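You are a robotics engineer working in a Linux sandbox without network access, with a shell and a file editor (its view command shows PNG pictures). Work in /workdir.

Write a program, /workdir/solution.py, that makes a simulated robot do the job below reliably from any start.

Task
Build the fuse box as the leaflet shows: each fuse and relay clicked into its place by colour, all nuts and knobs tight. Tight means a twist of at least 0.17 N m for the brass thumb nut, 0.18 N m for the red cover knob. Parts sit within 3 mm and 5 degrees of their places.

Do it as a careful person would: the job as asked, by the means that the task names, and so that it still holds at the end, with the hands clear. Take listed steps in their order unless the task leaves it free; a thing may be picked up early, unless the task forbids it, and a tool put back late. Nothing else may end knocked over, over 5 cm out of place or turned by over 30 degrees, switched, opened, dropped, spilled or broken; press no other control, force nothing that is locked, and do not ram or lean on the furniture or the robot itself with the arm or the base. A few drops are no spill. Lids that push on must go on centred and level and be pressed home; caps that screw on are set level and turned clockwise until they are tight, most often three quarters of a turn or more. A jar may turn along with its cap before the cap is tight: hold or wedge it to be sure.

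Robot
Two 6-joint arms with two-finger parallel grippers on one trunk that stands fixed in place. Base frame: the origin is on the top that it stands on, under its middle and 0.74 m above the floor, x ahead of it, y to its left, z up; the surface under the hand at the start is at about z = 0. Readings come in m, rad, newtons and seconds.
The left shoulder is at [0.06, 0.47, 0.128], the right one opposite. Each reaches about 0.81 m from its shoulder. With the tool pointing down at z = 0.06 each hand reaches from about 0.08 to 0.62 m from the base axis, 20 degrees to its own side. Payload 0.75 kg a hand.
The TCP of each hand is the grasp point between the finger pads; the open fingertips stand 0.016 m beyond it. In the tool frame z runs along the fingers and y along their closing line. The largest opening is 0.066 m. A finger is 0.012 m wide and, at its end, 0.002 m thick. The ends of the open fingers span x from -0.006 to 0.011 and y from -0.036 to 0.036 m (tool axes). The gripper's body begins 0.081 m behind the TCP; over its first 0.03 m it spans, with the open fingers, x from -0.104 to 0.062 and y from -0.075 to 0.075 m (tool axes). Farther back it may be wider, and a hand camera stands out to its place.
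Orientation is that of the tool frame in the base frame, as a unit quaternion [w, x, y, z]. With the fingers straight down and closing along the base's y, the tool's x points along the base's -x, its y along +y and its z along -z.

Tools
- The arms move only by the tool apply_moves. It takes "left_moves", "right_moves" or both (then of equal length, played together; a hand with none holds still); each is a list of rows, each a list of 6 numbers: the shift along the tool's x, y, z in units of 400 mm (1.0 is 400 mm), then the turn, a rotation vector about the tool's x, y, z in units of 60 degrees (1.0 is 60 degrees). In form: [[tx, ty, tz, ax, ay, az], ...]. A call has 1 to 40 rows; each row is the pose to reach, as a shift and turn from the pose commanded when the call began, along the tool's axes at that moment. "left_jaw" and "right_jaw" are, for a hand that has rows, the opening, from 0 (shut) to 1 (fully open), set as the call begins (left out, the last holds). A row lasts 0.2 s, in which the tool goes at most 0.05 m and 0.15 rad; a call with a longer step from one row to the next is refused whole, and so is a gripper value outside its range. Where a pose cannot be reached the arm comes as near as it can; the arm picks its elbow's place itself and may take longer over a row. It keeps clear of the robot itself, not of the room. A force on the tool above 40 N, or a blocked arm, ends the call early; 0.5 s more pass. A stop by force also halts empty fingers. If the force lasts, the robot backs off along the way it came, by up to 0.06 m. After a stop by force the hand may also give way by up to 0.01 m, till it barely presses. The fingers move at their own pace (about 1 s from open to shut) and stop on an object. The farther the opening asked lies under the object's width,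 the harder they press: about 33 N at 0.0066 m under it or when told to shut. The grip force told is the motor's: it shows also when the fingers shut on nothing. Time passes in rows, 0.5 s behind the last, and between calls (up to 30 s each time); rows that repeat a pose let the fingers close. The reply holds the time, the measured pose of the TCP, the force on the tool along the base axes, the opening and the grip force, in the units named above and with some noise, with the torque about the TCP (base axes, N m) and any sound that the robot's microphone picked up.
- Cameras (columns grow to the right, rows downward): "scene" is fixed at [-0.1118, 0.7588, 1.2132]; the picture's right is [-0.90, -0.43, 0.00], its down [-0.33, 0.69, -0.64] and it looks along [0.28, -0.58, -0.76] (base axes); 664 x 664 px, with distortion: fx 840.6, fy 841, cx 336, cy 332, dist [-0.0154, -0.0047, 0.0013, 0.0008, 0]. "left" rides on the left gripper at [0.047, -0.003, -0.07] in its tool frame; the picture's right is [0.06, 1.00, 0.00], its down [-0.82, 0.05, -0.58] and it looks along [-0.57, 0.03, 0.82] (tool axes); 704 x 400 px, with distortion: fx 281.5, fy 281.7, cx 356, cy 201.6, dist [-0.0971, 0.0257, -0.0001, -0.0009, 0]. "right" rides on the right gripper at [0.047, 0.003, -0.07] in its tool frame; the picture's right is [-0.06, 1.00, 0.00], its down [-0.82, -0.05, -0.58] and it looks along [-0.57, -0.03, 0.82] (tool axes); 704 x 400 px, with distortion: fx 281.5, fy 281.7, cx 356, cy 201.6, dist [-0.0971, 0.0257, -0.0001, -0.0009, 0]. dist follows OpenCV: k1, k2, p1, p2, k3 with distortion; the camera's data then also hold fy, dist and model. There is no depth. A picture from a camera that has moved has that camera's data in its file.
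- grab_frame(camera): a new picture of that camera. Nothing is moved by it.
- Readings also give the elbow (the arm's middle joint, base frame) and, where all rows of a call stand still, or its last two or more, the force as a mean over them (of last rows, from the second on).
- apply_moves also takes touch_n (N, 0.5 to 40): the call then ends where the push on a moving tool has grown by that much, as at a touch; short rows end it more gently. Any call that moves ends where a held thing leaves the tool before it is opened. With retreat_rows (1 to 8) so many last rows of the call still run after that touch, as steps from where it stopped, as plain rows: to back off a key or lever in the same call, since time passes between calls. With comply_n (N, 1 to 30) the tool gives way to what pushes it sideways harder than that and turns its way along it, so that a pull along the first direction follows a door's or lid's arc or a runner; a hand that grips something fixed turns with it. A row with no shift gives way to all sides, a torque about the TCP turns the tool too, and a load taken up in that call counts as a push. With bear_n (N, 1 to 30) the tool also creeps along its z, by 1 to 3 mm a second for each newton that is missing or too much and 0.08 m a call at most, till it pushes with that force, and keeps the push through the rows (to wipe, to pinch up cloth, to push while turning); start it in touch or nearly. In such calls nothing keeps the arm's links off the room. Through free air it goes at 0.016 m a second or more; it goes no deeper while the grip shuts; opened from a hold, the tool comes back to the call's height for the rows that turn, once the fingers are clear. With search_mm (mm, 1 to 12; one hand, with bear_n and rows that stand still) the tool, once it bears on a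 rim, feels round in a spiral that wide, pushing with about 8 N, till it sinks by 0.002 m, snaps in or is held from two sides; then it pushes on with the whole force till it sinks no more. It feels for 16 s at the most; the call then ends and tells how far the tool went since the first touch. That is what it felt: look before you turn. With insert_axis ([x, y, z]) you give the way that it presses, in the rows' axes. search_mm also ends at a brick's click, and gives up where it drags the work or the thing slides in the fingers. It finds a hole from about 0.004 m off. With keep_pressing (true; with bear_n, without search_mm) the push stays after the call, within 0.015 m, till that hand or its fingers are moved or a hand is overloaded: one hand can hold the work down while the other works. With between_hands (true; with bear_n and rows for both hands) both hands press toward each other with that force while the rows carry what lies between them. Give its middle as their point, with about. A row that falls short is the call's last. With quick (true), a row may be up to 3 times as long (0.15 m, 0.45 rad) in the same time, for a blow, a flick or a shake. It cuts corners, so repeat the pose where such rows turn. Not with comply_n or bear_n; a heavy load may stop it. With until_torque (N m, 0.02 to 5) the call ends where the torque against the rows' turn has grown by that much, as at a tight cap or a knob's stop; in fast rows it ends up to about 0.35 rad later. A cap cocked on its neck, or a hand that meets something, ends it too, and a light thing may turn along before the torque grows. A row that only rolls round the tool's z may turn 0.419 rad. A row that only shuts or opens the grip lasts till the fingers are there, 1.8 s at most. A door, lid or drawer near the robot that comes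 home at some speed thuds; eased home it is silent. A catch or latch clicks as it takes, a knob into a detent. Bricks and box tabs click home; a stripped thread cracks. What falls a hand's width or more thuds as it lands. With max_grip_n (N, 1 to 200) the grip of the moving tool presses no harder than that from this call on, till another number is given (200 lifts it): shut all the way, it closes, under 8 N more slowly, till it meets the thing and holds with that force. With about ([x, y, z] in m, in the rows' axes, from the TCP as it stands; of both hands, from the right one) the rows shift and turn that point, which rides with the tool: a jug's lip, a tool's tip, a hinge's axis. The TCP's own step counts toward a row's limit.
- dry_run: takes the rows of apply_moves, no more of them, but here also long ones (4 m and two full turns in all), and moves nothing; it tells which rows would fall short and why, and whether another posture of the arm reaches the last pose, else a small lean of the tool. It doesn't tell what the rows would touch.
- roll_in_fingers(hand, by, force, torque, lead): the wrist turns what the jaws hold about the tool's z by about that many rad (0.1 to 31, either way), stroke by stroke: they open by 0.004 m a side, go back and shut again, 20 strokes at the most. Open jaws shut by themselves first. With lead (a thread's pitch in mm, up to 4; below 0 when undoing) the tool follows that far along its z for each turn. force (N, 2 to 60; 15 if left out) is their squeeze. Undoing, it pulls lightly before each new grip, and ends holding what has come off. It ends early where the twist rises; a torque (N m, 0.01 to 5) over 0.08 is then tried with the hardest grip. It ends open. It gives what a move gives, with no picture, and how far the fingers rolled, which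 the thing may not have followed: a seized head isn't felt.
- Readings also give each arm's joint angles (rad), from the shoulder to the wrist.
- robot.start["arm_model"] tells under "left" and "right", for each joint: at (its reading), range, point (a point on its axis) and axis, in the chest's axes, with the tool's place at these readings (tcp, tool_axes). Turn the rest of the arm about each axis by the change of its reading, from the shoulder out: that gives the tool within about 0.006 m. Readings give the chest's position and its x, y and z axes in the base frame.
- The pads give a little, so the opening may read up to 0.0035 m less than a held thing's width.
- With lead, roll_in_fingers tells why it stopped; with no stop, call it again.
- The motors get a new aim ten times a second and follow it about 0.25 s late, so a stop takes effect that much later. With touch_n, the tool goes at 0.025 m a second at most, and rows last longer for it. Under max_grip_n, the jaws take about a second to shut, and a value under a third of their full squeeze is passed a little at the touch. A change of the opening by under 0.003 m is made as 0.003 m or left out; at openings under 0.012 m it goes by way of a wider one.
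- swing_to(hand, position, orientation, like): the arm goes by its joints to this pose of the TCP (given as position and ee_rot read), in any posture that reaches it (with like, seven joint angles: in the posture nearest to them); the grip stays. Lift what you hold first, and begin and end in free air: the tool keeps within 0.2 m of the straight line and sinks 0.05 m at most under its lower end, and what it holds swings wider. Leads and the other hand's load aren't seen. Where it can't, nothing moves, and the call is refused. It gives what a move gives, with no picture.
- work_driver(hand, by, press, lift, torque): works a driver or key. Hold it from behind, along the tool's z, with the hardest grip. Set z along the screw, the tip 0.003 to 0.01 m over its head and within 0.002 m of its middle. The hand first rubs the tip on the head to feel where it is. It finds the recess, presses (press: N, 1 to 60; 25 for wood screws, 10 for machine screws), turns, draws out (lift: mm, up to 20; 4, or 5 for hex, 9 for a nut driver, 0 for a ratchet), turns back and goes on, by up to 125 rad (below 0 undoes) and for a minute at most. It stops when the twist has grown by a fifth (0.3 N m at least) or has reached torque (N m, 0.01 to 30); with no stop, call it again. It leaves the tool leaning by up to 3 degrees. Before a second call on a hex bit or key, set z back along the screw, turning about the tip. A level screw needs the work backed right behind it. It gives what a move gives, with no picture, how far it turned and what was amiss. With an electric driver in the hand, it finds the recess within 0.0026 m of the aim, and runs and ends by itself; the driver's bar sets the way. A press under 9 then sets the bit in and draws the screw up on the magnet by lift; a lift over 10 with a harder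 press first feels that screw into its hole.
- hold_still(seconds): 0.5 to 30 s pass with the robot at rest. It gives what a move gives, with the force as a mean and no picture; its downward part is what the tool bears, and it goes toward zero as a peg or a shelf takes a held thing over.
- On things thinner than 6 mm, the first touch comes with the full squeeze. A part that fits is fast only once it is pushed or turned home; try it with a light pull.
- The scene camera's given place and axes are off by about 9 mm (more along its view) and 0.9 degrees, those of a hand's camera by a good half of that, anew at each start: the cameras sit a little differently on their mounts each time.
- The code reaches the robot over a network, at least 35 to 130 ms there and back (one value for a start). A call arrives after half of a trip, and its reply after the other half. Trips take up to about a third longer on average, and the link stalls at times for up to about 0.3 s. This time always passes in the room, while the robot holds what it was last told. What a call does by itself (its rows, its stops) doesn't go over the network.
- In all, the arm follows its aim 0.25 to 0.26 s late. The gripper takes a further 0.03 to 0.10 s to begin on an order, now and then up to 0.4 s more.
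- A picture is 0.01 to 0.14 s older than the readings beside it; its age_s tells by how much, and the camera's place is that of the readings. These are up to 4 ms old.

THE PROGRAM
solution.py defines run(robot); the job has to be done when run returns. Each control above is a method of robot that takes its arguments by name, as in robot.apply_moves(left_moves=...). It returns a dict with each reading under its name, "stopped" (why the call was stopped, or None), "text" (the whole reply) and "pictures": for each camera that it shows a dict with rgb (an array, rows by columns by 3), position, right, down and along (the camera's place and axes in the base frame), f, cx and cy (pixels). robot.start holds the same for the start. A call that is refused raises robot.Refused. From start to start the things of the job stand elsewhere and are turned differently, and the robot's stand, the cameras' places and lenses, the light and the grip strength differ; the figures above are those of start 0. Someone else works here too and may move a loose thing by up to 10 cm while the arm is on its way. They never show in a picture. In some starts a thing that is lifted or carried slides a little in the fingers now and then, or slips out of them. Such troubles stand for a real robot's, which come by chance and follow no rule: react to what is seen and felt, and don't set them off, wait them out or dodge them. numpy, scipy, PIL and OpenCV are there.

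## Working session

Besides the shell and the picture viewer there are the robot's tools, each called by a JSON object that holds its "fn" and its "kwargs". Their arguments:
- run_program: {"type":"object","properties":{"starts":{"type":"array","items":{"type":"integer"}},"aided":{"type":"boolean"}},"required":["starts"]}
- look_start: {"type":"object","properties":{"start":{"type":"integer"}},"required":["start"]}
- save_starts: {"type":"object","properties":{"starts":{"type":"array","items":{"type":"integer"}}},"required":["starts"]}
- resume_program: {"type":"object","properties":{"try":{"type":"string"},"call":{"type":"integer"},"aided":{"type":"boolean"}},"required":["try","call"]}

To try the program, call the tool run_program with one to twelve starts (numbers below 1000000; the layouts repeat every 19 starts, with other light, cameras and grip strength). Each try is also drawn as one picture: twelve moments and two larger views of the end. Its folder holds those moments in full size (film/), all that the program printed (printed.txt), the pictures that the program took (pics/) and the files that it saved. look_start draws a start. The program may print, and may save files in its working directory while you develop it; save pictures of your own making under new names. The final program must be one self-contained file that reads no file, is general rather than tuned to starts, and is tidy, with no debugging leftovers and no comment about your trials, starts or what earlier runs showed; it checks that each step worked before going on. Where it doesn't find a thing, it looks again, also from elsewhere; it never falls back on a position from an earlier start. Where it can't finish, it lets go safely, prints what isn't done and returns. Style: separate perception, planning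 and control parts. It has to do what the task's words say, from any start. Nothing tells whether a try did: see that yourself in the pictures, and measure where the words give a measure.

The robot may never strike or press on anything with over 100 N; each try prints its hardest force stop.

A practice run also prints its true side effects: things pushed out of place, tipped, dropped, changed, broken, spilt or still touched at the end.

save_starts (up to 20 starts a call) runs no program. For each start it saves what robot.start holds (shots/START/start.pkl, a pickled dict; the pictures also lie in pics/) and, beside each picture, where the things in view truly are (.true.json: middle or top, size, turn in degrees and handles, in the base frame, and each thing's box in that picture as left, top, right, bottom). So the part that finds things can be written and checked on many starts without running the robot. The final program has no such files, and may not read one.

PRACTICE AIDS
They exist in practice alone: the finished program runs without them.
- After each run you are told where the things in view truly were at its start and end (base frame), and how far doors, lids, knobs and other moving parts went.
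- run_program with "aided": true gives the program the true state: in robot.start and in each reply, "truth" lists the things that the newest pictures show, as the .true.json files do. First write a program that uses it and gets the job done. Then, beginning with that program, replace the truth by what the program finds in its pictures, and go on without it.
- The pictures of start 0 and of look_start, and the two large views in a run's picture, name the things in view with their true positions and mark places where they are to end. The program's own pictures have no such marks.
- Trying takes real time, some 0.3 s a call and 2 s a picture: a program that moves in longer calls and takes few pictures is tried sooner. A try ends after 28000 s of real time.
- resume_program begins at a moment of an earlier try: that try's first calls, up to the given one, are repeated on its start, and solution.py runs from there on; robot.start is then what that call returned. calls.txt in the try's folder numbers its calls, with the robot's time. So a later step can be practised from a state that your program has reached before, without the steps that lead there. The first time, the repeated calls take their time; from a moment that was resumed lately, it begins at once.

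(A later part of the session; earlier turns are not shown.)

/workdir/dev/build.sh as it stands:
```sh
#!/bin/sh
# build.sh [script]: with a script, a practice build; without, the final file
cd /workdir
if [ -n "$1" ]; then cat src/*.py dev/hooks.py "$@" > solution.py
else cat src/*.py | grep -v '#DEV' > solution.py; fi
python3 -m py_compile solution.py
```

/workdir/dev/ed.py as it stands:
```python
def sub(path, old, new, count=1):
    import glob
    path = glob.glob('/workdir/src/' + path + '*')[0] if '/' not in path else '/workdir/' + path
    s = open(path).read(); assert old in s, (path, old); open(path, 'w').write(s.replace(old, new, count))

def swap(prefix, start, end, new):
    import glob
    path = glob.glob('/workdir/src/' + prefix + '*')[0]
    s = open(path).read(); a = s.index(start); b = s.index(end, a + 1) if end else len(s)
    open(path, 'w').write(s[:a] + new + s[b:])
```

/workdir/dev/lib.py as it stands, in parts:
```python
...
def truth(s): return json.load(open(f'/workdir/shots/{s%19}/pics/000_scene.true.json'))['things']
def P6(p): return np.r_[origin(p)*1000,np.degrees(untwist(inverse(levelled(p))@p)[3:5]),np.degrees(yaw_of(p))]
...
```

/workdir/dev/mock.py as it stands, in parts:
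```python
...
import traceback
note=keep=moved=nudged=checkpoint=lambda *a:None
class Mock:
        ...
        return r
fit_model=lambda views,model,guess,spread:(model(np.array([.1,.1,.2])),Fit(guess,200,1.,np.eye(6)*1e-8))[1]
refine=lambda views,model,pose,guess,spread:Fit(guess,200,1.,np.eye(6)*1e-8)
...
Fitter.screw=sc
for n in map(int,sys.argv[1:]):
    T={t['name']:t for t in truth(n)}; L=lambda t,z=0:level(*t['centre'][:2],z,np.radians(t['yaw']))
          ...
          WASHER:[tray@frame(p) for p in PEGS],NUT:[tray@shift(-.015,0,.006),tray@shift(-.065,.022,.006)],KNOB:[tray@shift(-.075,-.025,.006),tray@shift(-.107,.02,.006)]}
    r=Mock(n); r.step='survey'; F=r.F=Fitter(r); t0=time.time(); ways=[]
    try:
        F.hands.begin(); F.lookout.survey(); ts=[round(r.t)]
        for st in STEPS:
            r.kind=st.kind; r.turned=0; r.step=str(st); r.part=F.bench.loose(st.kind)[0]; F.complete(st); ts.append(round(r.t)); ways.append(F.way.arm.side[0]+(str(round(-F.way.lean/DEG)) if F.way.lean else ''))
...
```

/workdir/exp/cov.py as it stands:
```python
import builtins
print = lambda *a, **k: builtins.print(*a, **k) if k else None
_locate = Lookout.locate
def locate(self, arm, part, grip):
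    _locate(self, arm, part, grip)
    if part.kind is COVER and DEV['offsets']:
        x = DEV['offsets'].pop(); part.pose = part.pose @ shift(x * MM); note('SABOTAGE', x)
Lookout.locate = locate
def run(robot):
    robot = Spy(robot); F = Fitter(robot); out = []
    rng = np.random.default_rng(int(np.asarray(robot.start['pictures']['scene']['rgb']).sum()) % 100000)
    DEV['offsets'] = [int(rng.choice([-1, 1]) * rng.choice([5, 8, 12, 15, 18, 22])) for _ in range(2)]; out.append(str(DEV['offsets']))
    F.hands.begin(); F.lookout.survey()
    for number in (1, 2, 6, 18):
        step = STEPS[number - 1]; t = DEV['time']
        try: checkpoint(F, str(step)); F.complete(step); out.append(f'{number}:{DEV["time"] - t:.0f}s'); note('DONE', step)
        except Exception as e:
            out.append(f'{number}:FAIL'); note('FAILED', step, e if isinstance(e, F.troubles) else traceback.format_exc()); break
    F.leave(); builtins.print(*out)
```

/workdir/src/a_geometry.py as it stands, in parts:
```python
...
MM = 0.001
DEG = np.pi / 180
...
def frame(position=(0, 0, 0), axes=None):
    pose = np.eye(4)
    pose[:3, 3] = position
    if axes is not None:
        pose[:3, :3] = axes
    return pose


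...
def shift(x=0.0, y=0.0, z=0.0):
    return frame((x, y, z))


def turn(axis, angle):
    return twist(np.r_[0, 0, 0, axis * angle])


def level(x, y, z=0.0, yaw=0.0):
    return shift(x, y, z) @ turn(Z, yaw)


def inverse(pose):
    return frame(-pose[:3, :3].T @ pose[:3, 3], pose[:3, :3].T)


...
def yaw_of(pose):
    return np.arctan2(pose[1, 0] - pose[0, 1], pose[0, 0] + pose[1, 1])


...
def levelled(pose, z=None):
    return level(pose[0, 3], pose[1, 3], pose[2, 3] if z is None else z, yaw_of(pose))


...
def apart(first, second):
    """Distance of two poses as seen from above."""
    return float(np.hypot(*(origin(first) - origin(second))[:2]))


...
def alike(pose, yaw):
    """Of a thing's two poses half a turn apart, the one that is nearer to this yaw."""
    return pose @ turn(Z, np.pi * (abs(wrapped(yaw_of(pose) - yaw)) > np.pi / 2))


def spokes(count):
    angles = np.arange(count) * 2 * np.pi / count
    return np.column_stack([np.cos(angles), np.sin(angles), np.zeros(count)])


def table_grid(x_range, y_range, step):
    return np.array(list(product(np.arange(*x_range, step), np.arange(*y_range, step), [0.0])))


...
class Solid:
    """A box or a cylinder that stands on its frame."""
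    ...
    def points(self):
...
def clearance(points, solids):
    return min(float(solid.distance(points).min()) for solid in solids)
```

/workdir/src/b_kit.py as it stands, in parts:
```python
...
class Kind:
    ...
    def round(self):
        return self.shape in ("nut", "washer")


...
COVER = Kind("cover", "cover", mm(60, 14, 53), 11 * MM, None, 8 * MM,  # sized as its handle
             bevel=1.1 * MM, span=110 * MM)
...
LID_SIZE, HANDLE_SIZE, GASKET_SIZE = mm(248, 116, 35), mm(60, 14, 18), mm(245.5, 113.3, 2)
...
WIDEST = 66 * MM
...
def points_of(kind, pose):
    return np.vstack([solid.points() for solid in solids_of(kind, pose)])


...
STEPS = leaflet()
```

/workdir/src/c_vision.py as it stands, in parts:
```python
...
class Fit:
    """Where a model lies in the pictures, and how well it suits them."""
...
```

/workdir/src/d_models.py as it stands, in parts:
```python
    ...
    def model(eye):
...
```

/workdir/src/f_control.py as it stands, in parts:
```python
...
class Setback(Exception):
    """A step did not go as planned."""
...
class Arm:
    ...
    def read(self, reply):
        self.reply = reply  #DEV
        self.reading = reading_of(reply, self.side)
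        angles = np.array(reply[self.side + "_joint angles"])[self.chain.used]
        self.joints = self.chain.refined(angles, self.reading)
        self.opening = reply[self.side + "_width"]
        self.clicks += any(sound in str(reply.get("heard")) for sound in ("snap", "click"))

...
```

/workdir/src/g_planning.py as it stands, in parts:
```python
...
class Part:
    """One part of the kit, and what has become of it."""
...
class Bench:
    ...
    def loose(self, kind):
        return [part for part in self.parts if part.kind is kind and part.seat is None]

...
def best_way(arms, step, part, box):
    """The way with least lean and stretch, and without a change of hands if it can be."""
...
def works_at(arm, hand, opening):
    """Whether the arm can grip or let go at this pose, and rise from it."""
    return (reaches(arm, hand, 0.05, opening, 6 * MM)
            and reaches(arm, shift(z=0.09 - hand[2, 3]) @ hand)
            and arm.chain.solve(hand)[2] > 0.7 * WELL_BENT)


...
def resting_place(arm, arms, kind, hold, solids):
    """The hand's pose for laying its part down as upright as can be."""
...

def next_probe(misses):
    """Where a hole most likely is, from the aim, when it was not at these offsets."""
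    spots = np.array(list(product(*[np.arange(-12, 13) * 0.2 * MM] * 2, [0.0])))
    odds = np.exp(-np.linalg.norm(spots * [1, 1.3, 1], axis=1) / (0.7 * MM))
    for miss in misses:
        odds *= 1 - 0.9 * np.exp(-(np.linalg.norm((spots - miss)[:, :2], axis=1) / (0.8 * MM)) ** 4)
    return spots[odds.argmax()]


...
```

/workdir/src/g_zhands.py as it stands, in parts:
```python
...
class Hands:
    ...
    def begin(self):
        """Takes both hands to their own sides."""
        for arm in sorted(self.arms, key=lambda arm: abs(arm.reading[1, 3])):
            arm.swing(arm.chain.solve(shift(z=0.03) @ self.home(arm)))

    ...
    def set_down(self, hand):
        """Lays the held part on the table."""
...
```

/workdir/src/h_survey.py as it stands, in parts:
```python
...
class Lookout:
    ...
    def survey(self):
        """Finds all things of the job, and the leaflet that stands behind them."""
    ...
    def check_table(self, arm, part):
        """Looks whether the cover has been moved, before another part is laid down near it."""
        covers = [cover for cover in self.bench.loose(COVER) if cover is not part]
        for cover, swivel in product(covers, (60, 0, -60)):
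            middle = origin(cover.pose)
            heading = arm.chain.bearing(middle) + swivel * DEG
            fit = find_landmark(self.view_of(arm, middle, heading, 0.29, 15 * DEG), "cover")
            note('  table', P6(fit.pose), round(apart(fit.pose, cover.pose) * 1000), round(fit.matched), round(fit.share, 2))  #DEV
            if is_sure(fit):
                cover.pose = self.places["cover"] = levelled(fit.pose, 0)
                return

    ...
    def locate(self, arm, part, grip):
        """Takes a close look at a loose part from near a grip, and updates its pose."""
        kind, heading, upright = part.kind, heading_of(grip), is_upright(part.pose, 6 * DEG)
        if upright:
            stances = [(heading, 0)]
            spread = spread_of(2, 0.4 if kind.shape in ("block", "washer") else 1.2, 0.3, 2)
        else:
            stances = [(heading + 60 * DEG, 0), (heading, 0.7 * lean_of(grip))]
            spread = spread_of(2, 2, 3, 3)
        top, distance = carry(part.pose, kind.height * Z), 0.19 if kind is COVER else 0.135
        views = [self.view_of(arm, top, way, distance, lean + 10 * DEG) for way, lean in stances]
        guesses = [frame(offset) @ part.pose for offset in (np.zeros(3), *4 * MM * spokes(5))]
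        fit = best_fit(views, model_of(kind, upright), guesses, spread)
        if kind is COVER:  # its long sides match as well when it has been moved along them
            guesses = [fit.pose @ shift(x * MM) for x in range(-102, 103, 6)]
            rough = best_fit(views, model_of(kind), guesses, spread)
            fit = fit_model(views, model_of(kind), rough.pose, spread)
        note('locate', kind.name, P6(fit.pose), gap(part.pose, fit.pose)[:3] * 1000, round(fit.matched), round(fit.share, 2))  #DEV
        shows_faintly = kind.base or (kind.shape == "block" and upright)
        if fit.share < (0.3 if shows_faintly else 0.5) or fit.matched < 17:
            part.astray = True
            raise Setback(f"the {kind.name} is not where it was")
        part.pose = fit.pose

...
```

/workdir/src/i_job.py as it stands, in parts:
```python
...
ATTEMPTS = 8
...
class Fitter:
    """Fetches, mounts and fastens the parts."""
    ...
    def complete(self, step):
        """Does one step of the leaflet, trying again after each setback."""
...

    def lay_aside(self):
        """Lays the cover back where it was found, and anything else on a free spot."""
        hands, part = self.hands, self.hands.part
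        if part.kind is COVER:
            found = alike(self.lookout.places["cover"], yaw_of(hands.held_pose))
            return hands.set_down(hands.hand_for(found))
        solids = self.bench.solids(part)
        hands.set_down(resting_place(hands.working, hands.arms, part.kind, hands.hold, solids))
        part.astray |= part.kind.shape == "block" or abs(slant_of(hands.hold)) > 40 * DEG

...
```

```bash
cd /workdir; dev/build.sh exp/cov.py; cd dev; (OMP_NUM_THREADS=1 timeout 560 python3 mock.py 0 3 4 5 6 7 8 9 > /tmp/m0.txt 2>&1 & OMP_NUM_THREADS=1 timeout 560 python3 mock.py 10 11 12 13 14 15 16 17 18 > /tmp/m1.txt 2>&1; wait); cat /tmp/m0.txt /tmp/m1.txt | cut -c1-400
```

```text
0 r r r r r r r r r r r r r r r r r l32 r r t 112 [ 62  69  97  33  32  72  92 102] 1175 calls 547 pics 102 cpu 52 ["hit right part 3 (washer) ['mount', 'mv', 'move'] [24. 19. 16.] z10 -1"]
3 r r r r r r r r r r r r r r r r r l32 r r t 111 [64 70 97 33 32 71 96 97] 1184 calls 547 pics 102 cpu 55 ["hit right part 10 (red fuse) ['withdraw', 'mv', 'move'] [248. 116.  30.] z10 -3", "hit right part 11 (yellow fuse) ['withdraw', 'mv', 'move'] [248. 116.  30.] z10 -1", "hit right part 6 (grey relay) ['withdraw', 'mv', 'move'] [248. 116.  30.] z10 -3"]
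4 r r r r r r r r r r r r r r r r r l16 l r t 112 [63 71 98 33 32 37 63 91] 1113 calls 523 pics 97 cpu 44 []
5 r r r r r r r r r r r r r r r r r l24 l r t 112 [63 69 96 33 32 71 65 92] 1147 calls 534 pics 101 cpu 50 []
6 r r r r r r r r r r r r r r r r r l36 r r t 110 [64 70 97 33 32 72 96 97] 1181 calls 547 pics 102 cpu 52 []
7 r r r r r r r r r r r r r r r r r l8 l r t 111 [64 71 98 34 32 36 61 92] 1109 calls 522 pics 97 cpu 40 ["hit right part 10 (red fuse) ['withdraw', 'mv', 'move'] [248. 116.  30.] z10 -9", "hit right part 11 (yellow fuse) ['withdraw', 'mv', 'move'] [248. 116.  30.] z10 -4", "hit right part 12 (green fuse) ['withdraw', 'mv', 'move'] [248. 116.  30.] z10 -2", "hit right part 6 (grey relay) ['withdra
8 r r r r r r r r r r r r r r r r r r r r t 111 [ 63  71  97  33  32  77  99 102] 1195 calls 550 pics 102 cpu 53 []
9 r r r r r r r r r r r r r r r r r l8 l r t 111 [ 64  80 105  33  32  37  61  92] 1130 calls 525 pics 97 cpu 42 ["hit right part 10 (red fuse) ['withdraw', 'mv', 'move'] [248. 116.  30.] z10 -2", "hit right part 6 (grey relay) ['withdraw', 'mv', 'move'] [248. 116.  30.] z10 -2"]
10 r r r r r r r r r r r r r r r r r l8 l r t 111 [64 72 98 33 31 36 62 92] 1111 calls 522 pics 97 cpu 41 ["hit right part 10 (red fuse) ['withdraw', 'mv', 'move'] [248. 116.  30.] z10 -3", "hit right part 11 (yellow fuse) ['withdraw', 'mv', 'move'] [248. 116.  30.] z10 -2", "hit right part 6 (grey relay) ['withdraw', 'mv', 'move'] [248. 116.  30.] z10 -4", "hit right part 7 (blue relay) ['withdra
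11 r r r r r r r r r r r r r r r r r l20 l r t 112 [62 71 98 33 33 71 65 92] 1157 calls 535 pics 101 cpu 56 []
12 r r r r r r r r r r r r r r r r r l8 l r t 111 [ 63  71 106  33  33  37  61  91] 1136 calls 525 pics 97 cpu 48 ["hit right part 10 (red fuse) ['withdraw', 'mv', 'move'] [248. 116.  30.] z10 -3", "hit right part 11 (yellow fuse) ['withdraw', 'mv', 'move'] [248. 116.  30.] z10 -1", "hit right part 6 (grey relay) ['withdraw', 'mv', 'move'] [248. 116.  30.] z10 -3"]
13 r r r r r r4 r r r r r r r r r r r l8 l r t 111 [64 70 98 33 32 36 61 92] 1115 calls 523 pics 97 cpu 45 ["hit right part 10 (red fuse) ['finds_hole', 'enters', 'mv', 'move'] [248. 116.  30.] z10 -2", "hit right part 10 (red fuse) ['withdraw', 'mv', 'move'] [248. 116.  30.] z10 -14", "hit right part 11 (yellow fuse) ['finds_hole', 'enters', 'mv', 'move'] [248. 116.  30.] z10 -1", "hit right part
14 r r r r r r r r r r r r r r r r r l24 l r t 112 [62 70 97 33 32 71 65 91] 1141 calls 533 pics 101 cpu 53 []
15 r r r r r r r r r r r r r r r r r l40 r r t 112 [63 71 97 33 33 74 96 97] 1186 calls 547 pics 102 cpu 51 ["hit right part 10 (red fuse) ['withdraw', 'mv', 'move'] [248. 116.  30.] z10 -3", "hit right part 11 (yellow fuse) ['withdraw', 'mv', 'move'] [248. 116.  30.] z10 -1", "hit right part 6 (grey relay) ['withdraw', 'mv', 'move'] [248. 116.  30.] z10 -1"]
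16 r r r r r r r r r r r r r r r r r l28 l r t 111 [64 71 97 33 32 71 65 92] 1149 calls 533 pics 101 cpu 54 []
17 r r r r r r r r r r r r r r r r r l12 l r t 111 [64 71 98 34 31 36 65 92] 1105 calls 522 pics 97 cpu 43 ["hit right part 10 (red fuse) ['withdraw', 'mv', 'move'] [248. 116.  30.] z10 -5", "hit right part 11 (yellow fuse) ['withdraw', 'mv', 'move'] [248. 116.  30.] z10 -3", "hit right part 12 (green fuse) ['withdraw', 'mv', 'move'] [248. 116.  30.] z10 -2", "hit right part 6 (grey relay) ['withd
Traceback (most recent call last):
  File "/workdir/dev/mock.py", line 67, in <module>
    r.kind=st.kind; r.turned=0; r.step=str(st); r.part=F.bench.loose(st.kind)[0]; F.complete(st); ts.append(round(r.t)); ways.append(F.way.arm.side[0]+(str(round(-F.way.lean/DEG)) if F.way.lean else ''))
                                                                                  ~~~~~~~~~~^^^^
  File "/workdir/src/i_job.py", line 34, in complete
    raise Setback(f"gave up on {step}")
Setback: gave up on part 18 (cover)
part 18 (cover): it does not come to lie well
18 r r r r r r r r r r r r r r r r r t 111 [111, 174, 244, 316, 413, 515, 547, 579, 612, 644, 676, 708, 740, 772, 805, 838, 871, 905] 1121 calls 494 pics 98 cpu 83 ["hit right part 18 (cover) ['view_of', 'travel', 'mv', 'move'] [ 60.  60. 900.] z-125 -12", "hit right part 18 (cover) ['view_of', 'travel', 'mv', 'move'] [ 60.  60. 900.] z-125 -4"]
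```

```bash
cd /workdir; grep -H "STEP part 18" runs/0{16,22,23,28}_start*/log.txt | sed 's/.*runs.//; s/.log.txt.*(cover)//' | awk '{split($1,a,"start"); print a[2]%19, $0}' | sort -n | cut -c1-60; cd dev; cat > /tmp/q3.py <<'EOF'
exec(open('/workdir/dev/lib.py').read())
for n in range(19):
    T={t['name']:t for t in truth(n)}; L=lambda t,z=0:level(*t['centre'][:2],z,np.radians(t['yaw']))
    print(n,P6(L(T['fuse box body'])@shift(y=-.034))[[0,1,5]],P6(L(T['clear cover']))[[0,1,5]])
EOF
python3 /tmp/q3.py
```

```text
0 016_start57 right -28.0 180.0
0 023_start133 right -28.0 180.0
1 022_start115 right -28.0 180.0
1 023_start134 right -28.0 180.0
2 022_start116 left -20.0 0.0
2 022_start116 right -28.0 180.0
3 022_start98 right -32.0 180.0
3 023_start136 right -32.0 180.0
3 028_start212 right -32.0 180.0
4 022_start99 left -16.0 0.0
4 023_start137 left -16.0 0.0
4 028_start213 left -16.0 0.0
5 016_start62 right -36.0 180.0
5 022_start100 right -36.0 180.0
5 023_start138 right -36.0 180.0
5 028_start214 right -36.0 180.0
6 016_start63 right -40.0 180.0
6 022_start120 right -40.0 180.0
6 023_start139 right -40.0 180.0
6 028_start215 right -40.0 180.0
7 022_start102 left -8.0 0.0
7 023_start140 left -8.0 0.0
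7 023_start140 left -8.0 0.0
8 022_start103 right -28.0 180.0
8 023_start141 right -28.0 180.0
8 028_start217 right -28.0 180.0
9 022_start104 left -8.0 0.0
9 028_start218 left -12.000000000000002 0.0
10 022_start105 left -8.0 0.0
10 028_start219 left -8.0 0.0
11 022_start125 right -24.000000000000004 180.0
11 028_start220 right -24.000000000000004 180.0
12 022_start107 left -8.0 0.0
12 028_start221 left -8.0 0.0
13 016_start70 left -8.0 0.0
13 028_start222 left -8.0 0.0
14 028_start223 right -28.0 180.0
16 023_start130 right -32.0 180.0
17 023_start131 left -12.000000000000002 0.0
18 016_start75 right -36.0 180.0
18 023_start132 right -36.0 180.0
0 [ 237.71 -158.44  -63.  ] [181. 175. -88.]
1 [ 213.05 -112.22  -93.  ] [ 151.  178. -103.]
2 [ 148.87 -130.65  -77.  ] [127. 221. -73.]
3 [ 296.62 -125.51 -101.  ] [197. 176. -85.]
4 [ 167.05 -117.63  -70.  ] [ 127.  205. -122.]
5 [ 186.25 -146.86  -97.  ] [ 192.  201. -105.]
6 [ 293.05 -151.22  -93.  ] [195. 195. -70.]
7 [236. -63. -90.] [245. 252. -86.]
8 [ 295.87 -145.65  -77.  ] [196. 165. -99.]
9 [208.52 -80.9  -80.  ] [208. 225. -84.]
10 [227.52 -73.9  -80.  ] [ 234.  228. -103.]
11 [ 179.74 -132.93 -102.  ] [152. 156. -82.]
12 [196.42 -73.32 -81.  ] [ 137.  225. -111.]
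13 [295.08 -39.63 -94.  ] [217. 257. -79.]
14 [ 214.16 -143.8   -75.  ] [ 174.  167. -102.]
15 [ 286.19 -128.63 -115.  ] [230. 197. -75.]
16 [ 276.25 -128.14  -83.  ] [ 172.  186. -107.]
17 [263.19 -75.55 -84.  ] [234. 246. -87.]
18 [ 281.16 -170.2  -105.  ] [178. 168. -61.]
```

```bash
cd /workdir/dev; sed -e 's/^note=keep=moved=nudged=checkpoint=lambda \*a:None/keep=moved=nudged=checkpoint=lambda *a:None; note=lambda *a: print(*a) if getattr(globals().get("r"),"kind",0) is COVER else None/' -e 's/for st in STEPS:/for st in STEPS[17:18]:/' mock.py > mock3.py; OMP_NUM_THREADS=1 python3 mock3.py 18 2>&1 | cut -c1-250 | head -30
```

```text
Traceback (most recent call last):
  File "/workdir/dev/mock3.py", line 67, in <module>
    r.kind=st.kind; r.turned=0; r.step=str(st); r.part=F.bench.loose(st.kind)[0]; F.complete(st); ts.append(round(r.t)); ways.append(F.way.arm.side[0]+(str(round(-F.way.lean/DEG)) if F.way.lean else ''))
                                                                                  ~~~~~~~~~~^^^^
  File "/workdir/src/i_job.py", line 34, in complete
    raise Setback(f"gave up on {step}")
Setback: gave up on part 18 (cover)
STEP part 18 (cover) right -36.0 180.0
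locate cover [128.55 257.21   0.     0.     0.   -61.  ] [-49.45  89.21   0.  ] 200 1.0
CORNERED the cover is out of reach
  DRAW left [ 35.   -60.62   0.  ] 57 0
    settled 0 [-0.02  0.07 -0.01] [0. 0. 0. 0. 0. 0. 0. 0. 0. 0. 0. 0.]
  touched [-0.02  0.06 -1.51] 0
   cover? [ 13.55 102.21   0.    -0.   -12.   153.  ] 200 1.0
STEP part 18 (cover) left -40.0 0.0
locate cover [102.45  56.92 -21.21  -0.   -12.   153.  ] [ 88.9  -45.3  -21.21] 200 1.0
CORNERED the cover is out of reach
  DRAW left [35.   60.62  0.  ] -5 0
    settled 0 [-0.01  0.06 -0.01] [0. 0. 0. 0. 0. 0. 0. 0. 0. 0. 0. 0.]
  touched [-0.01  0.06 -1.51] 0
   cover? [ 23.3   13.97  16.17  -0.   -12.   141.  ] 200 1.0
CORNERED the cover is out of reach
  DRAW left [-5.18 19.32  0.  ] 52 23
    settled 0 [ 0.    0.06 -0.03] [0. 0. 0. 0. 0. 0. 0. 0. 0. 0. 0. 0.]
  touched [ 0.    0.06 -1.53] 0
   cover? [-87.5  -48.53   0.    -0.   -12.   135.  ] 200 1.0
CORNERED the cover is out of reach
  DRAW right [-49.5 -49.5   0. ] -131 23
    settled 0 [ 0.03 -0.06 -0.02] [0. 0. 0. 0. 0. 0. 0. 0. 0. 0. 0. 0.]
  touched [ 0.03 -0.06 -1.52] 0
```

```bash
cd /workdir/dev; grep -n "places" ../src/*.py | grep -v "^../src/[cd]_" | cut -c1-150; sed -n '/^def alike/,/^$/p;/^def table_grid/,/^$/p;/^def level(/,/^$/p;/^def levelled/,/^$/p' ../src/a_geometry.py; cat > p26.py <<'EOF'
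from ed import *
sub('h_', '''for x in range(-102, 103, 6)]''', '''for x in sorted(range(-102, 103, 6), key=abs)]''')
sub('h_', '''                cover.pose = self.places["cover"] = levelled(fit.pose, 0)
''', '''                cover.pose = levelled(fit.pose, 0)
''')
sub('g_p', '''def next_probe(misses):''', '''def cover_place(arm, arms, hold, box, solids):
    """The hand's pose for laying the cover down near the box, where it can be taken anew."""
    step = next(step for step in STEPS if step.kind is COVER)
    poses = [alike(level(*spot, yaw * DEG), yaw_of(arm.pose @ hold))
             for spot in table_grid((0.1, 0.37), (-0.06, 0.33), 0.02) for yaw in (70, 90, 110)]
    others = np.vstack([solid.points() for solid in solids + arm.shunned])
    others = others[others[:, 2] < COVER.height] * [1, 1, 0]

    def cost(pose):
        room = min(clearance(others, [Solid(pose, LID_SIZE)]), 30 * MM)
        return apart(pose, box) - 6 * room + (room < 5 * MM)

    for pose in sorted(poses, key=cost):
        hand = pose @ inverse(hold)
        if works_at(arm, hand, WIDEST / 2) and best_way(arms, step, Part(COVER, pose), box).direct:
            if cost(pose) < 1:
                return hand
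            break
    raise Setback("there is no room to lay it down")


def next_probe(misses):''')
swap('i_', '    def lay_aside(self):', '        part.astray |=', '''    def lay_aside(self):
        """Lays the held part on a free spot of the table."""
        hands, part = self.hands, self.hands.part
        arm, solids = hands.working, self.bench.solids(part)
        if part.kind is COVER:
            return hands.set_down(cover_place(arm, hands.arms, hands.hold, self.bench.box, solids))
        hands.set_down(resting_place(arm, hands.arms, part.kind, hands.hold, solids))
''')
EOF
python3 p26.py
python3 - <<'EOF'
s=open('mock.py').read()
a=s.index('for n in map(int')
head=s[:a]; body=s[a:]
head=head.replace("fit_model=lambda views,model,guess,spread:(model(np.array([.1,.1,.2])),Fit(guess,200,1.,np.eye(6)*1e-8))[1]","fit_model=lambda views,model,guess,spread:Fit(guess,200,1.,np.eye(6)*1e-8)")
body=body[:body.index("    r=Mock(n)")]+'''    r=Mock(n); r.step='survey'; F=r.F=Fitter(r); F.hands.begin(); F.lookout.survey(); rng=np.random.default_rng(n); st=STEPS[17]; c=r.part=F.bench.loose(COVER)[0]; r.kind=COVER; r.step=''
    for p,s_ in [(F.bench.loose(s_.kind)[0],s_) for s_ in []]: pass
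    for s_ in STEPS[:17]: F.bench.loose(s_.kind)[0].seat=level(*s_.seat,s_.facings[0]*DEG)
    for k in range(5):
        c.seat=None; F.bench.fixtures['box']=shift(*rng.normal(0,.008,2))@TRUE['box']@turn(Z,rng.normal(0,4*DEG))
        while True:
            c.pose=frame(spokes(36)[rng.integers(36)]*rng.uniform(.04,.1)*(k>0))@TRUE['cover']
            if k==0 or clearance(points_of(COVER,c.pose),F.bench.solids(c))>.003: break
        p0=P6(c.pose)[[0,1,5]].round(); L=[]; t0=time.time(); r.warn=set()
        note=lambda *a: L.append(f'{a[2][0]}{-a[3]:.0f}' if a[0]=='STEP' else f'laid{a[2][[0,1,5]].round()}' if 'laid' in a[0] else a[0]) if a[0].strip() in ('STEP','laid','CORNERED','DRAW') else None
        try: F.complete(st)
        except Exception as e: L.append('FAIL '+repr(e)); F.hands.part=None
        print(n,p0,*L,'cpu',round(time.time()-t0),sorted(r.warn),flush=True)
'''
open('mock3.py','w').write(head+body)
EOF
(OMP_NUM_THREADS=1 timeout 560 python3 mock3.py 18 6 5 15 0 1 2 3 4 > /tmp/m0.txt 2>&1 & OMP_NUM_THREADS=1 timeout 560 python3 mock3.py 7 8 9 10 11 12 13 14 16 17 > /tmp/m1.txt 2>&1; wait); cat /tmp/m0.txt /tmp/m1.txt | sed 's/  */ /g' | cut -c1-300
```

```text
../src/e_arm.py:131:        errors, places = np.split(values, [len(chains) * len(Chain.ERROR_SPREAD)])
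../src/e_arm.py:132:        poses = [level(x, y, 0, yaw) for x, y, yaw in places.reshape(-1, 3)]
../src/h_survey.py:42:        self.sightings, self.places, self.overviews = [], {}, []
../src/h_survey.py:69:        """Adds a sighting of a large thing, calibrates the arms anew and updates all places."""
../src/h_survey.py:74:        before, self.places = self.places, calibrate(self.sightings)
../src/h_survey.py:77:            part.pose = self.places[under] @ inverse(before[under]) @ part.pose
../src/h_survey.py:78:        self.bench.fixtures = {key: self.places[key] for key in FIXTURES if key in self.places}
../src/h_survey.py:96:            place = self.places[name]
../src/h_survey.py:132:        self.bench.parts.append(Part(COVER, self.places["cover"]))
../src/h_survey.py:199:                cover.pose = self.places["cover"] = levelled(fit.pose, 0)
../src/i_job.py:7:PROBES = 11  # places tried for a hole, before aiming anew
../src/i_job.py:136:            found = alike(self.lookout.places["cover"], yaw_of(hands.held_pose))
def level(x, y, z=0.0, yaw=0.0):
    return shift(x, y, z) @ turn(Z, yaw)

def levelled(pose, z=None):
    return level(pose[0, 3], pose[1, 3], pose[2, 3] if z is None else z, yaw_of(pose))

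def alike(pose, yaw):
    """Of a thing's two poses half a turn apart, the one that is nearer to this yaw."""
    return pose @ turn(Z, np.pi * (abs(wrapped(yaw_of(pose) - yaw)) > np.pi / 2))

def table_grid(x_range, y_range, step):
    return np.array(list(product(np.arange(*x_range, step), np.arange(*y_range, step), [0.0])))

18 [178. 168. -61.] r36 cpu 2 []
18 [140. 213. -61.] laid[ 160. -60. -110.] r-0 cpu 3 []
18 [ 95. 183. -61.] r32 cpu 1 []
18 [134. 92. -61.] r8 cpu 1 []
18 [130. 128. -61.] r16 cpu 1 []
Traceback (most recent call last):
 File "/workdir/dev/mock3.py", line 63, in <module>
 r=Mock(n); r.step='survey'; F=r.F=Fitter(r); F.hands.begin(); F.lookout.survey(); rng=np.random.default_rng(n); st=STEPS[17]; c=r.part=F.bench.loose(COVER)[0]; r.kind=COVER; r.step=''
 ~~~~~~~~~~~~~~~~^^
 File "/workdir/src/h_survey.py", line 143, in survey
 self.survey_right()
 ~~~~~~~~~~~~~~~~~^^
 File "/workdir/src/h_survey.py", line 123, in survey_right
 note([p.kind.name for p in self.bench.parts]) #DEV
 ~~~~^^^^^^^^^^^^^^^^^^^^^^^^^^^^^^^^^^^^^^^^^
 File "/workdir/dev/mock3.py", line 72, in <lambda>
 note=lambda *a: L.append(f'{a[2][0]}{-a[3]:.0f}' if a[0]=='STEP' else f'laid{a[2][[0,1,5]].round()}' if 'laid' in a[0] else a[0]) if a[0].strip() in ('STEP','laid','CORNERED','DRAW') else None
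 ^^^^^^^^^^
AttributeError: 'list' object has no attribute 'strip'
7 [245. 252. -86.] l4 cpu 1 []
7 [260. 338. -86.] l4 cpu 1 []
7 [245. 322. -86.] l4 cpu 1 []
7 [204. 218. -86.] l8 cpu 1 []
7 [245. 307. -86.] l8 cpu 1 []
Traceback (most recent call last):
 File "/workdir/dev/mock3.py", line 63, in <module>
 r=Mock(n); r.step='survey'; F=r.F=Fitter(r); F.hands.begin(); F.lookout.survey(); rng=np.random.default_rng(n); st=STEPS[17]; c=r.part=F.bench.loose(COVER)[0]; r.kind=COVER; r.step=''
 ~~~~~~~~~~~~~~~~^^
 File "/workdir/src/h_survey.py", line 143, in survey
 self.survey_right()
 ~~~~~~~~~~~~~~~~~^^
 File "/workdir/src/h_survey.py", line 123, in survey_right
 note([p.kind.name for p in self.bench.parts]) #DEV
 ~~~~^^^^^^^^^^^^^^^^^^^^^^^^^^^^^^^^^^^^^^^^^
 File "/workdir/dev/mock3.py", line 72, in <lambda>
 note=lambda *a: L.append(f'{a[2][0]}{-a[3]:.0f}' if a[0]=='STEP' else f'laid{a[2][[0,1,5]].round()}' if 'laid' in a[0] else a[0]) if a[0].strip() in ('STEP','laid','CORNERED','DRAW') else None
 ^^^^^^^^^^
AttributeError: 'list' object has no attribute 'strip'
```

```bash
cd /workdir/dev; cat > p27.py <<'EOF'
from ed import *
swap('g_p', 'def cover_place(', 'def next_probe(', '''def cover_place(arm, arms, hold, box, solids):
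    """The hand's pose for laying the cover down near the box, where it can be taken anew."""
    step = next(step for step in STEPS if step.kind is COVER)
    others = np.vstack([solid.points() for solid in solids + arm.shunned])
    others, choices = others[others[:, 2] < COVER.height] * [1, 1, 0], []
    for spot, yaw in product(table_grid((0.15, 0.36), (0.04, 0.33), 0.02), (70, 90, 110)):
        pose = alike(level(*spot, yaw * DEG), yaw_of(arm.pose @ hold))
        room = min(clearance(others, [Solid(pose, LID_SIZE)]), 25 * MM)
        if room > 5 * MM:
            choices.append((apart(pose, box) - 10 * room, pose))
    for _, pose in sorted(choices, key=lambda choice: choice[0]):
        hand = pose @ inverse(hold)
        if works_at(arm, hand, WIDEST / 2) and best_way(arms, step, Part(COVER, pose), box).direct:
            return hand
    raise Setback("there is no room to lay it down")


''')
EOF
python3 p27.py; sed -i "s/if a\[0\].strip() in/if str(a[0]).strip() in/" mock3.py
# also force a failed insertion in half of the cases
python3 - <<'EOF'
s=open('mock3.py').read()
s=s.replace("for n in map(int,sys.argv[1:]):","_fh=Fitter.finds_hole; FAILS=[]\nFitter.finds_hole=lambda s,st: _fh(s,st) and not (FAILS and FAILS.pop()); ATTEMPTS=2\nimport builtins; print=lambda *a,**k: builtins.print(*a,**k) if k else None\nfor n in map(int,sys.argv[1:]):",1)
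s=s.replace("L=[]; t0=time.time()","L=[]; FAILS[:]=[k%2==0]; t0=time.time()")
open('mock3.py','w').write(s)
EOF
(OMP_NUM_THREADS=1 timeout 560 python3 mock3.py 18 6 5 15 0 1 2 3 4 > /tmp/m0.txt 2>&1 & OMP_NUM_THREADS=1 timeout 560 python3 mock3.py 7 8 9 10 11 12 13 14 16 17 > /tmp/m1.txt 2>&1; wait); cat /tmp/m0.txt /tmp/m1.txt | sed 's/  */ /g; s/\.//g; s/ \[\]//; s/\[ /[/g' | cut -c1-300
```

```text
18 [178 168 -61] r36 laid[190 40 70] r-0 cpu 4
18 [140 213 -61] laid[190 40 -110] r-0 cpu 4
18 [95 183 -61] r32 laid[190 40 70] r-0 cpu 4
18 [134 92 -61] r8 cpu 1
18 [130 128 -61] r16 laid[190 40 70] r-0 cpu 4
6 [195 195 -70] r40 laid[210 100 70] r12 cpu 5
6 [154 210 -70] r40 cpu 2
6 [195 152 -70] r28 laid[190 40 70] r-0 cpu 4
6 [208 119 -70] r20 cpu 1
6 [231 132 -70] r24 laid[190 40 70] r-0 cpu 4
5 [192 201 -105] r36 laid[230 120 90] r20 cpu 4
5 [185 243 -105] l28 cpu 1
5 [203 138 -105] r20 laid[190 140 90] r20 cpu 4
5 [229 137 -105] r24 cpu 1
5 [165 155 -105] r24 laid[190 140 70] r20 cpu 4
15 [230 197 -75] l32 laid[190 40 -110] r-0 cpu 4
15 [168 233 -75] laid[190 40 -110] r-0 cpu 3
15 [242 264 -75] l36 laid[190 40 -110] r-0 cpu 4
15 [195 239 -75] l32 cpu 1
15 [240 143 -75] r28 laid[190 40 70] r-0 cpu 4
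0 [181 175 -88] r28 laid[170 120 70] r16 cpu 5
0 [254 175 -88] r36 cpu 1
0 [149 202 -88] r36 laid[190 120 110] r16 cpu 5
0 [217 112 -88] r16 cpu 1
0 [261 175 -88] r36 laid[150 120 110] r16 cpu 5
1 [151 178 -103] l16 laid[210 180 -110] l16 cpu 5
1 [220 153 -103] r24 cpu 2
1 [188 209 -103] l16 laid[250 160 -90] l16 cpu 5
1 [71 207 -103] l20 cpu 3
1 [110 201 -103] l16 laid[210 180 -90] l16 cpu 5
2 [127 221 -73] l20 laid[230 120 -70] r20 cpu 5
2 [176 249 -73] l20 cpu 2
2 [113 142 -73] r20 laid[230 100 110] r16 cpu 5
2 [221 204 -73] l20 cpu 2
2 [214 189 -73] l24 laid[170 140 -90] r20 cpu 5
3 [197 176 -85] r32 laid[190 40 70] r-0 cpu 4
3 [118 147 -85] r20 cpu 1
3 [132 214 -85] r40 laid[190 60 90] r-0 cpu 4
3 [129 215 -85] r40 cpu 2
3 [251 196 -85] r40 laid[210 100 70] r12 cpu 5
4 [127 205 -122] l16 laid[210 140 -70] r28 cpu 6
4 [214 237 -122] l16 cpu 2
4 [212 156 -122] l16 laid[210 160 -70] l16 cpu 5
4 [169 181 -122] l16 cpu 1
4 [177 187 -122] l20 laid[170 160 -90] r24 cpu 5
7 [245 252 -86] l4 laid[230 220 -90] l4 cpu 5
7 [260 338 -86] l4 cpu 2
7 [245 322 -86] l4 laid[230 220 -90] l4 cpu 5
7 [204 218 -86] l8 cpu 1
7 [245 307 -86] l8 laid[190 200 -90] l8 cpu 5
8 [196 165 -99] r28 laid[230 120 90] r20 cpu 5
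8 [204 119 -99] r16 cpu 1
8 [229 205 -99] r40 laid[190 120 70] r16 cpu 5
8 [234 230 -99] l32 cpu 2
8 [135 154 -99] r20 laid[210 120 110] r20 cpu 5
9 [208 225 -84] l8 laid[210 200 -90] l8 cpu 5
9 [208 183 -84] l8 cpu 1
9 [118 192 -84] l12 laid[150 180 -70] l12 cpu 5
9 [140 213 -84] l8 cpu 1
9 [245 256 -84] l12 laid[150 180 -70] l12 cpu 4
10 [234 228 -103] l8 laid[210 200 -90] l8 cpu 4
10 [144 228 -103] l8 cpu 1
10 [177 238 -103] l8 laid[170 200 -90] l8 cpu 5
10 [164 188 -103] l8 cpu 1
10 [187 220 -103] l12 laid[230 200 -90] l12 cpu 5
11 [152 156 -82] r24 laid[190 160 90] r28 cpu 4
11 [247 173 -82] l20 cpu 1
11 [103 184 -82] l16 laid[190 160 -110] r24 cpu 5
11 [208 203 -82] l20 cpu 1
11 [171 207 -82] l28 laid[170 140 -90] r20 cpu 4
12 [137 225 -111] l4 laid[190 220 -90] l4 cpu 5
12 [193 258 -111] l8 cpu 1
12 [211 252 -111] l4 laid[210 220 -90] l4 cpu 5
12 [185 225 -111] l4 cpu 1
12 [70 169 -111] l8 laid[210 220 -110] l8 cpu 7
13 [217 257 -79] l16 laid[170 40 -90] r-0 cpu 4
13 [176 233 -79] l4 cpu 1
13 [209 213 -79] l4 laid[150 40 -90] r-0 cpu 4
13 [209 210 -79] l8 cpu 1
13 [256 224 -79] l8 laid[170 120 -110] l8 cpu 5
14 [174 167 -102] r28 laid[150 120 90] r12 cpu 5
14 [133 152 -102] r20 cpu 1
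14 [95 167 -102] r24 laid[190 160 110] l20 cpu 6
14 [174 240 -102] l24 cpu 2
14 [212 135 -102] r20 laid[190 140 110] r24 cpu 5
16 [172 186 -107] r32 laid[170 140 110] r24 cpu 5
16 [146 230 -107] l24 cpu 2
16 [204 241 -107] l24 laid[170 140 -110] r20 cpu 5
16 [219 242 -107] l28 cpu 2
16 [183 250 -107] l28 laid[190 140 -70] r24 cpu 5
17 [234 246 -87] l12 laid[150 160 -110] l12 cpu 5
17 [168 208 -87] l12 cpu 1
17 [234 288 -87] l16 laid[210 180 -70] l16 cpu 5
17 [217 199 -87] l8 cpu 1
17 [256 306 -87] l12 laid[150 160 -110] l12 cpu 5
```

```bash
cd /workdir; dev/build.sh; python3 dev/lint.py | grep -v shadow; dev/build.sh exp/cov.py
```

```text
unused globals ['run']
unused methods ['run']
unused attrs set()
unused local box_model {'eye'}
lines 2842 {100: 0, 105: 0, 110: 0, 115: 0, 120: 0}
no doc ['__init__', '__init__', 'model', '__init__', '__init__']
```

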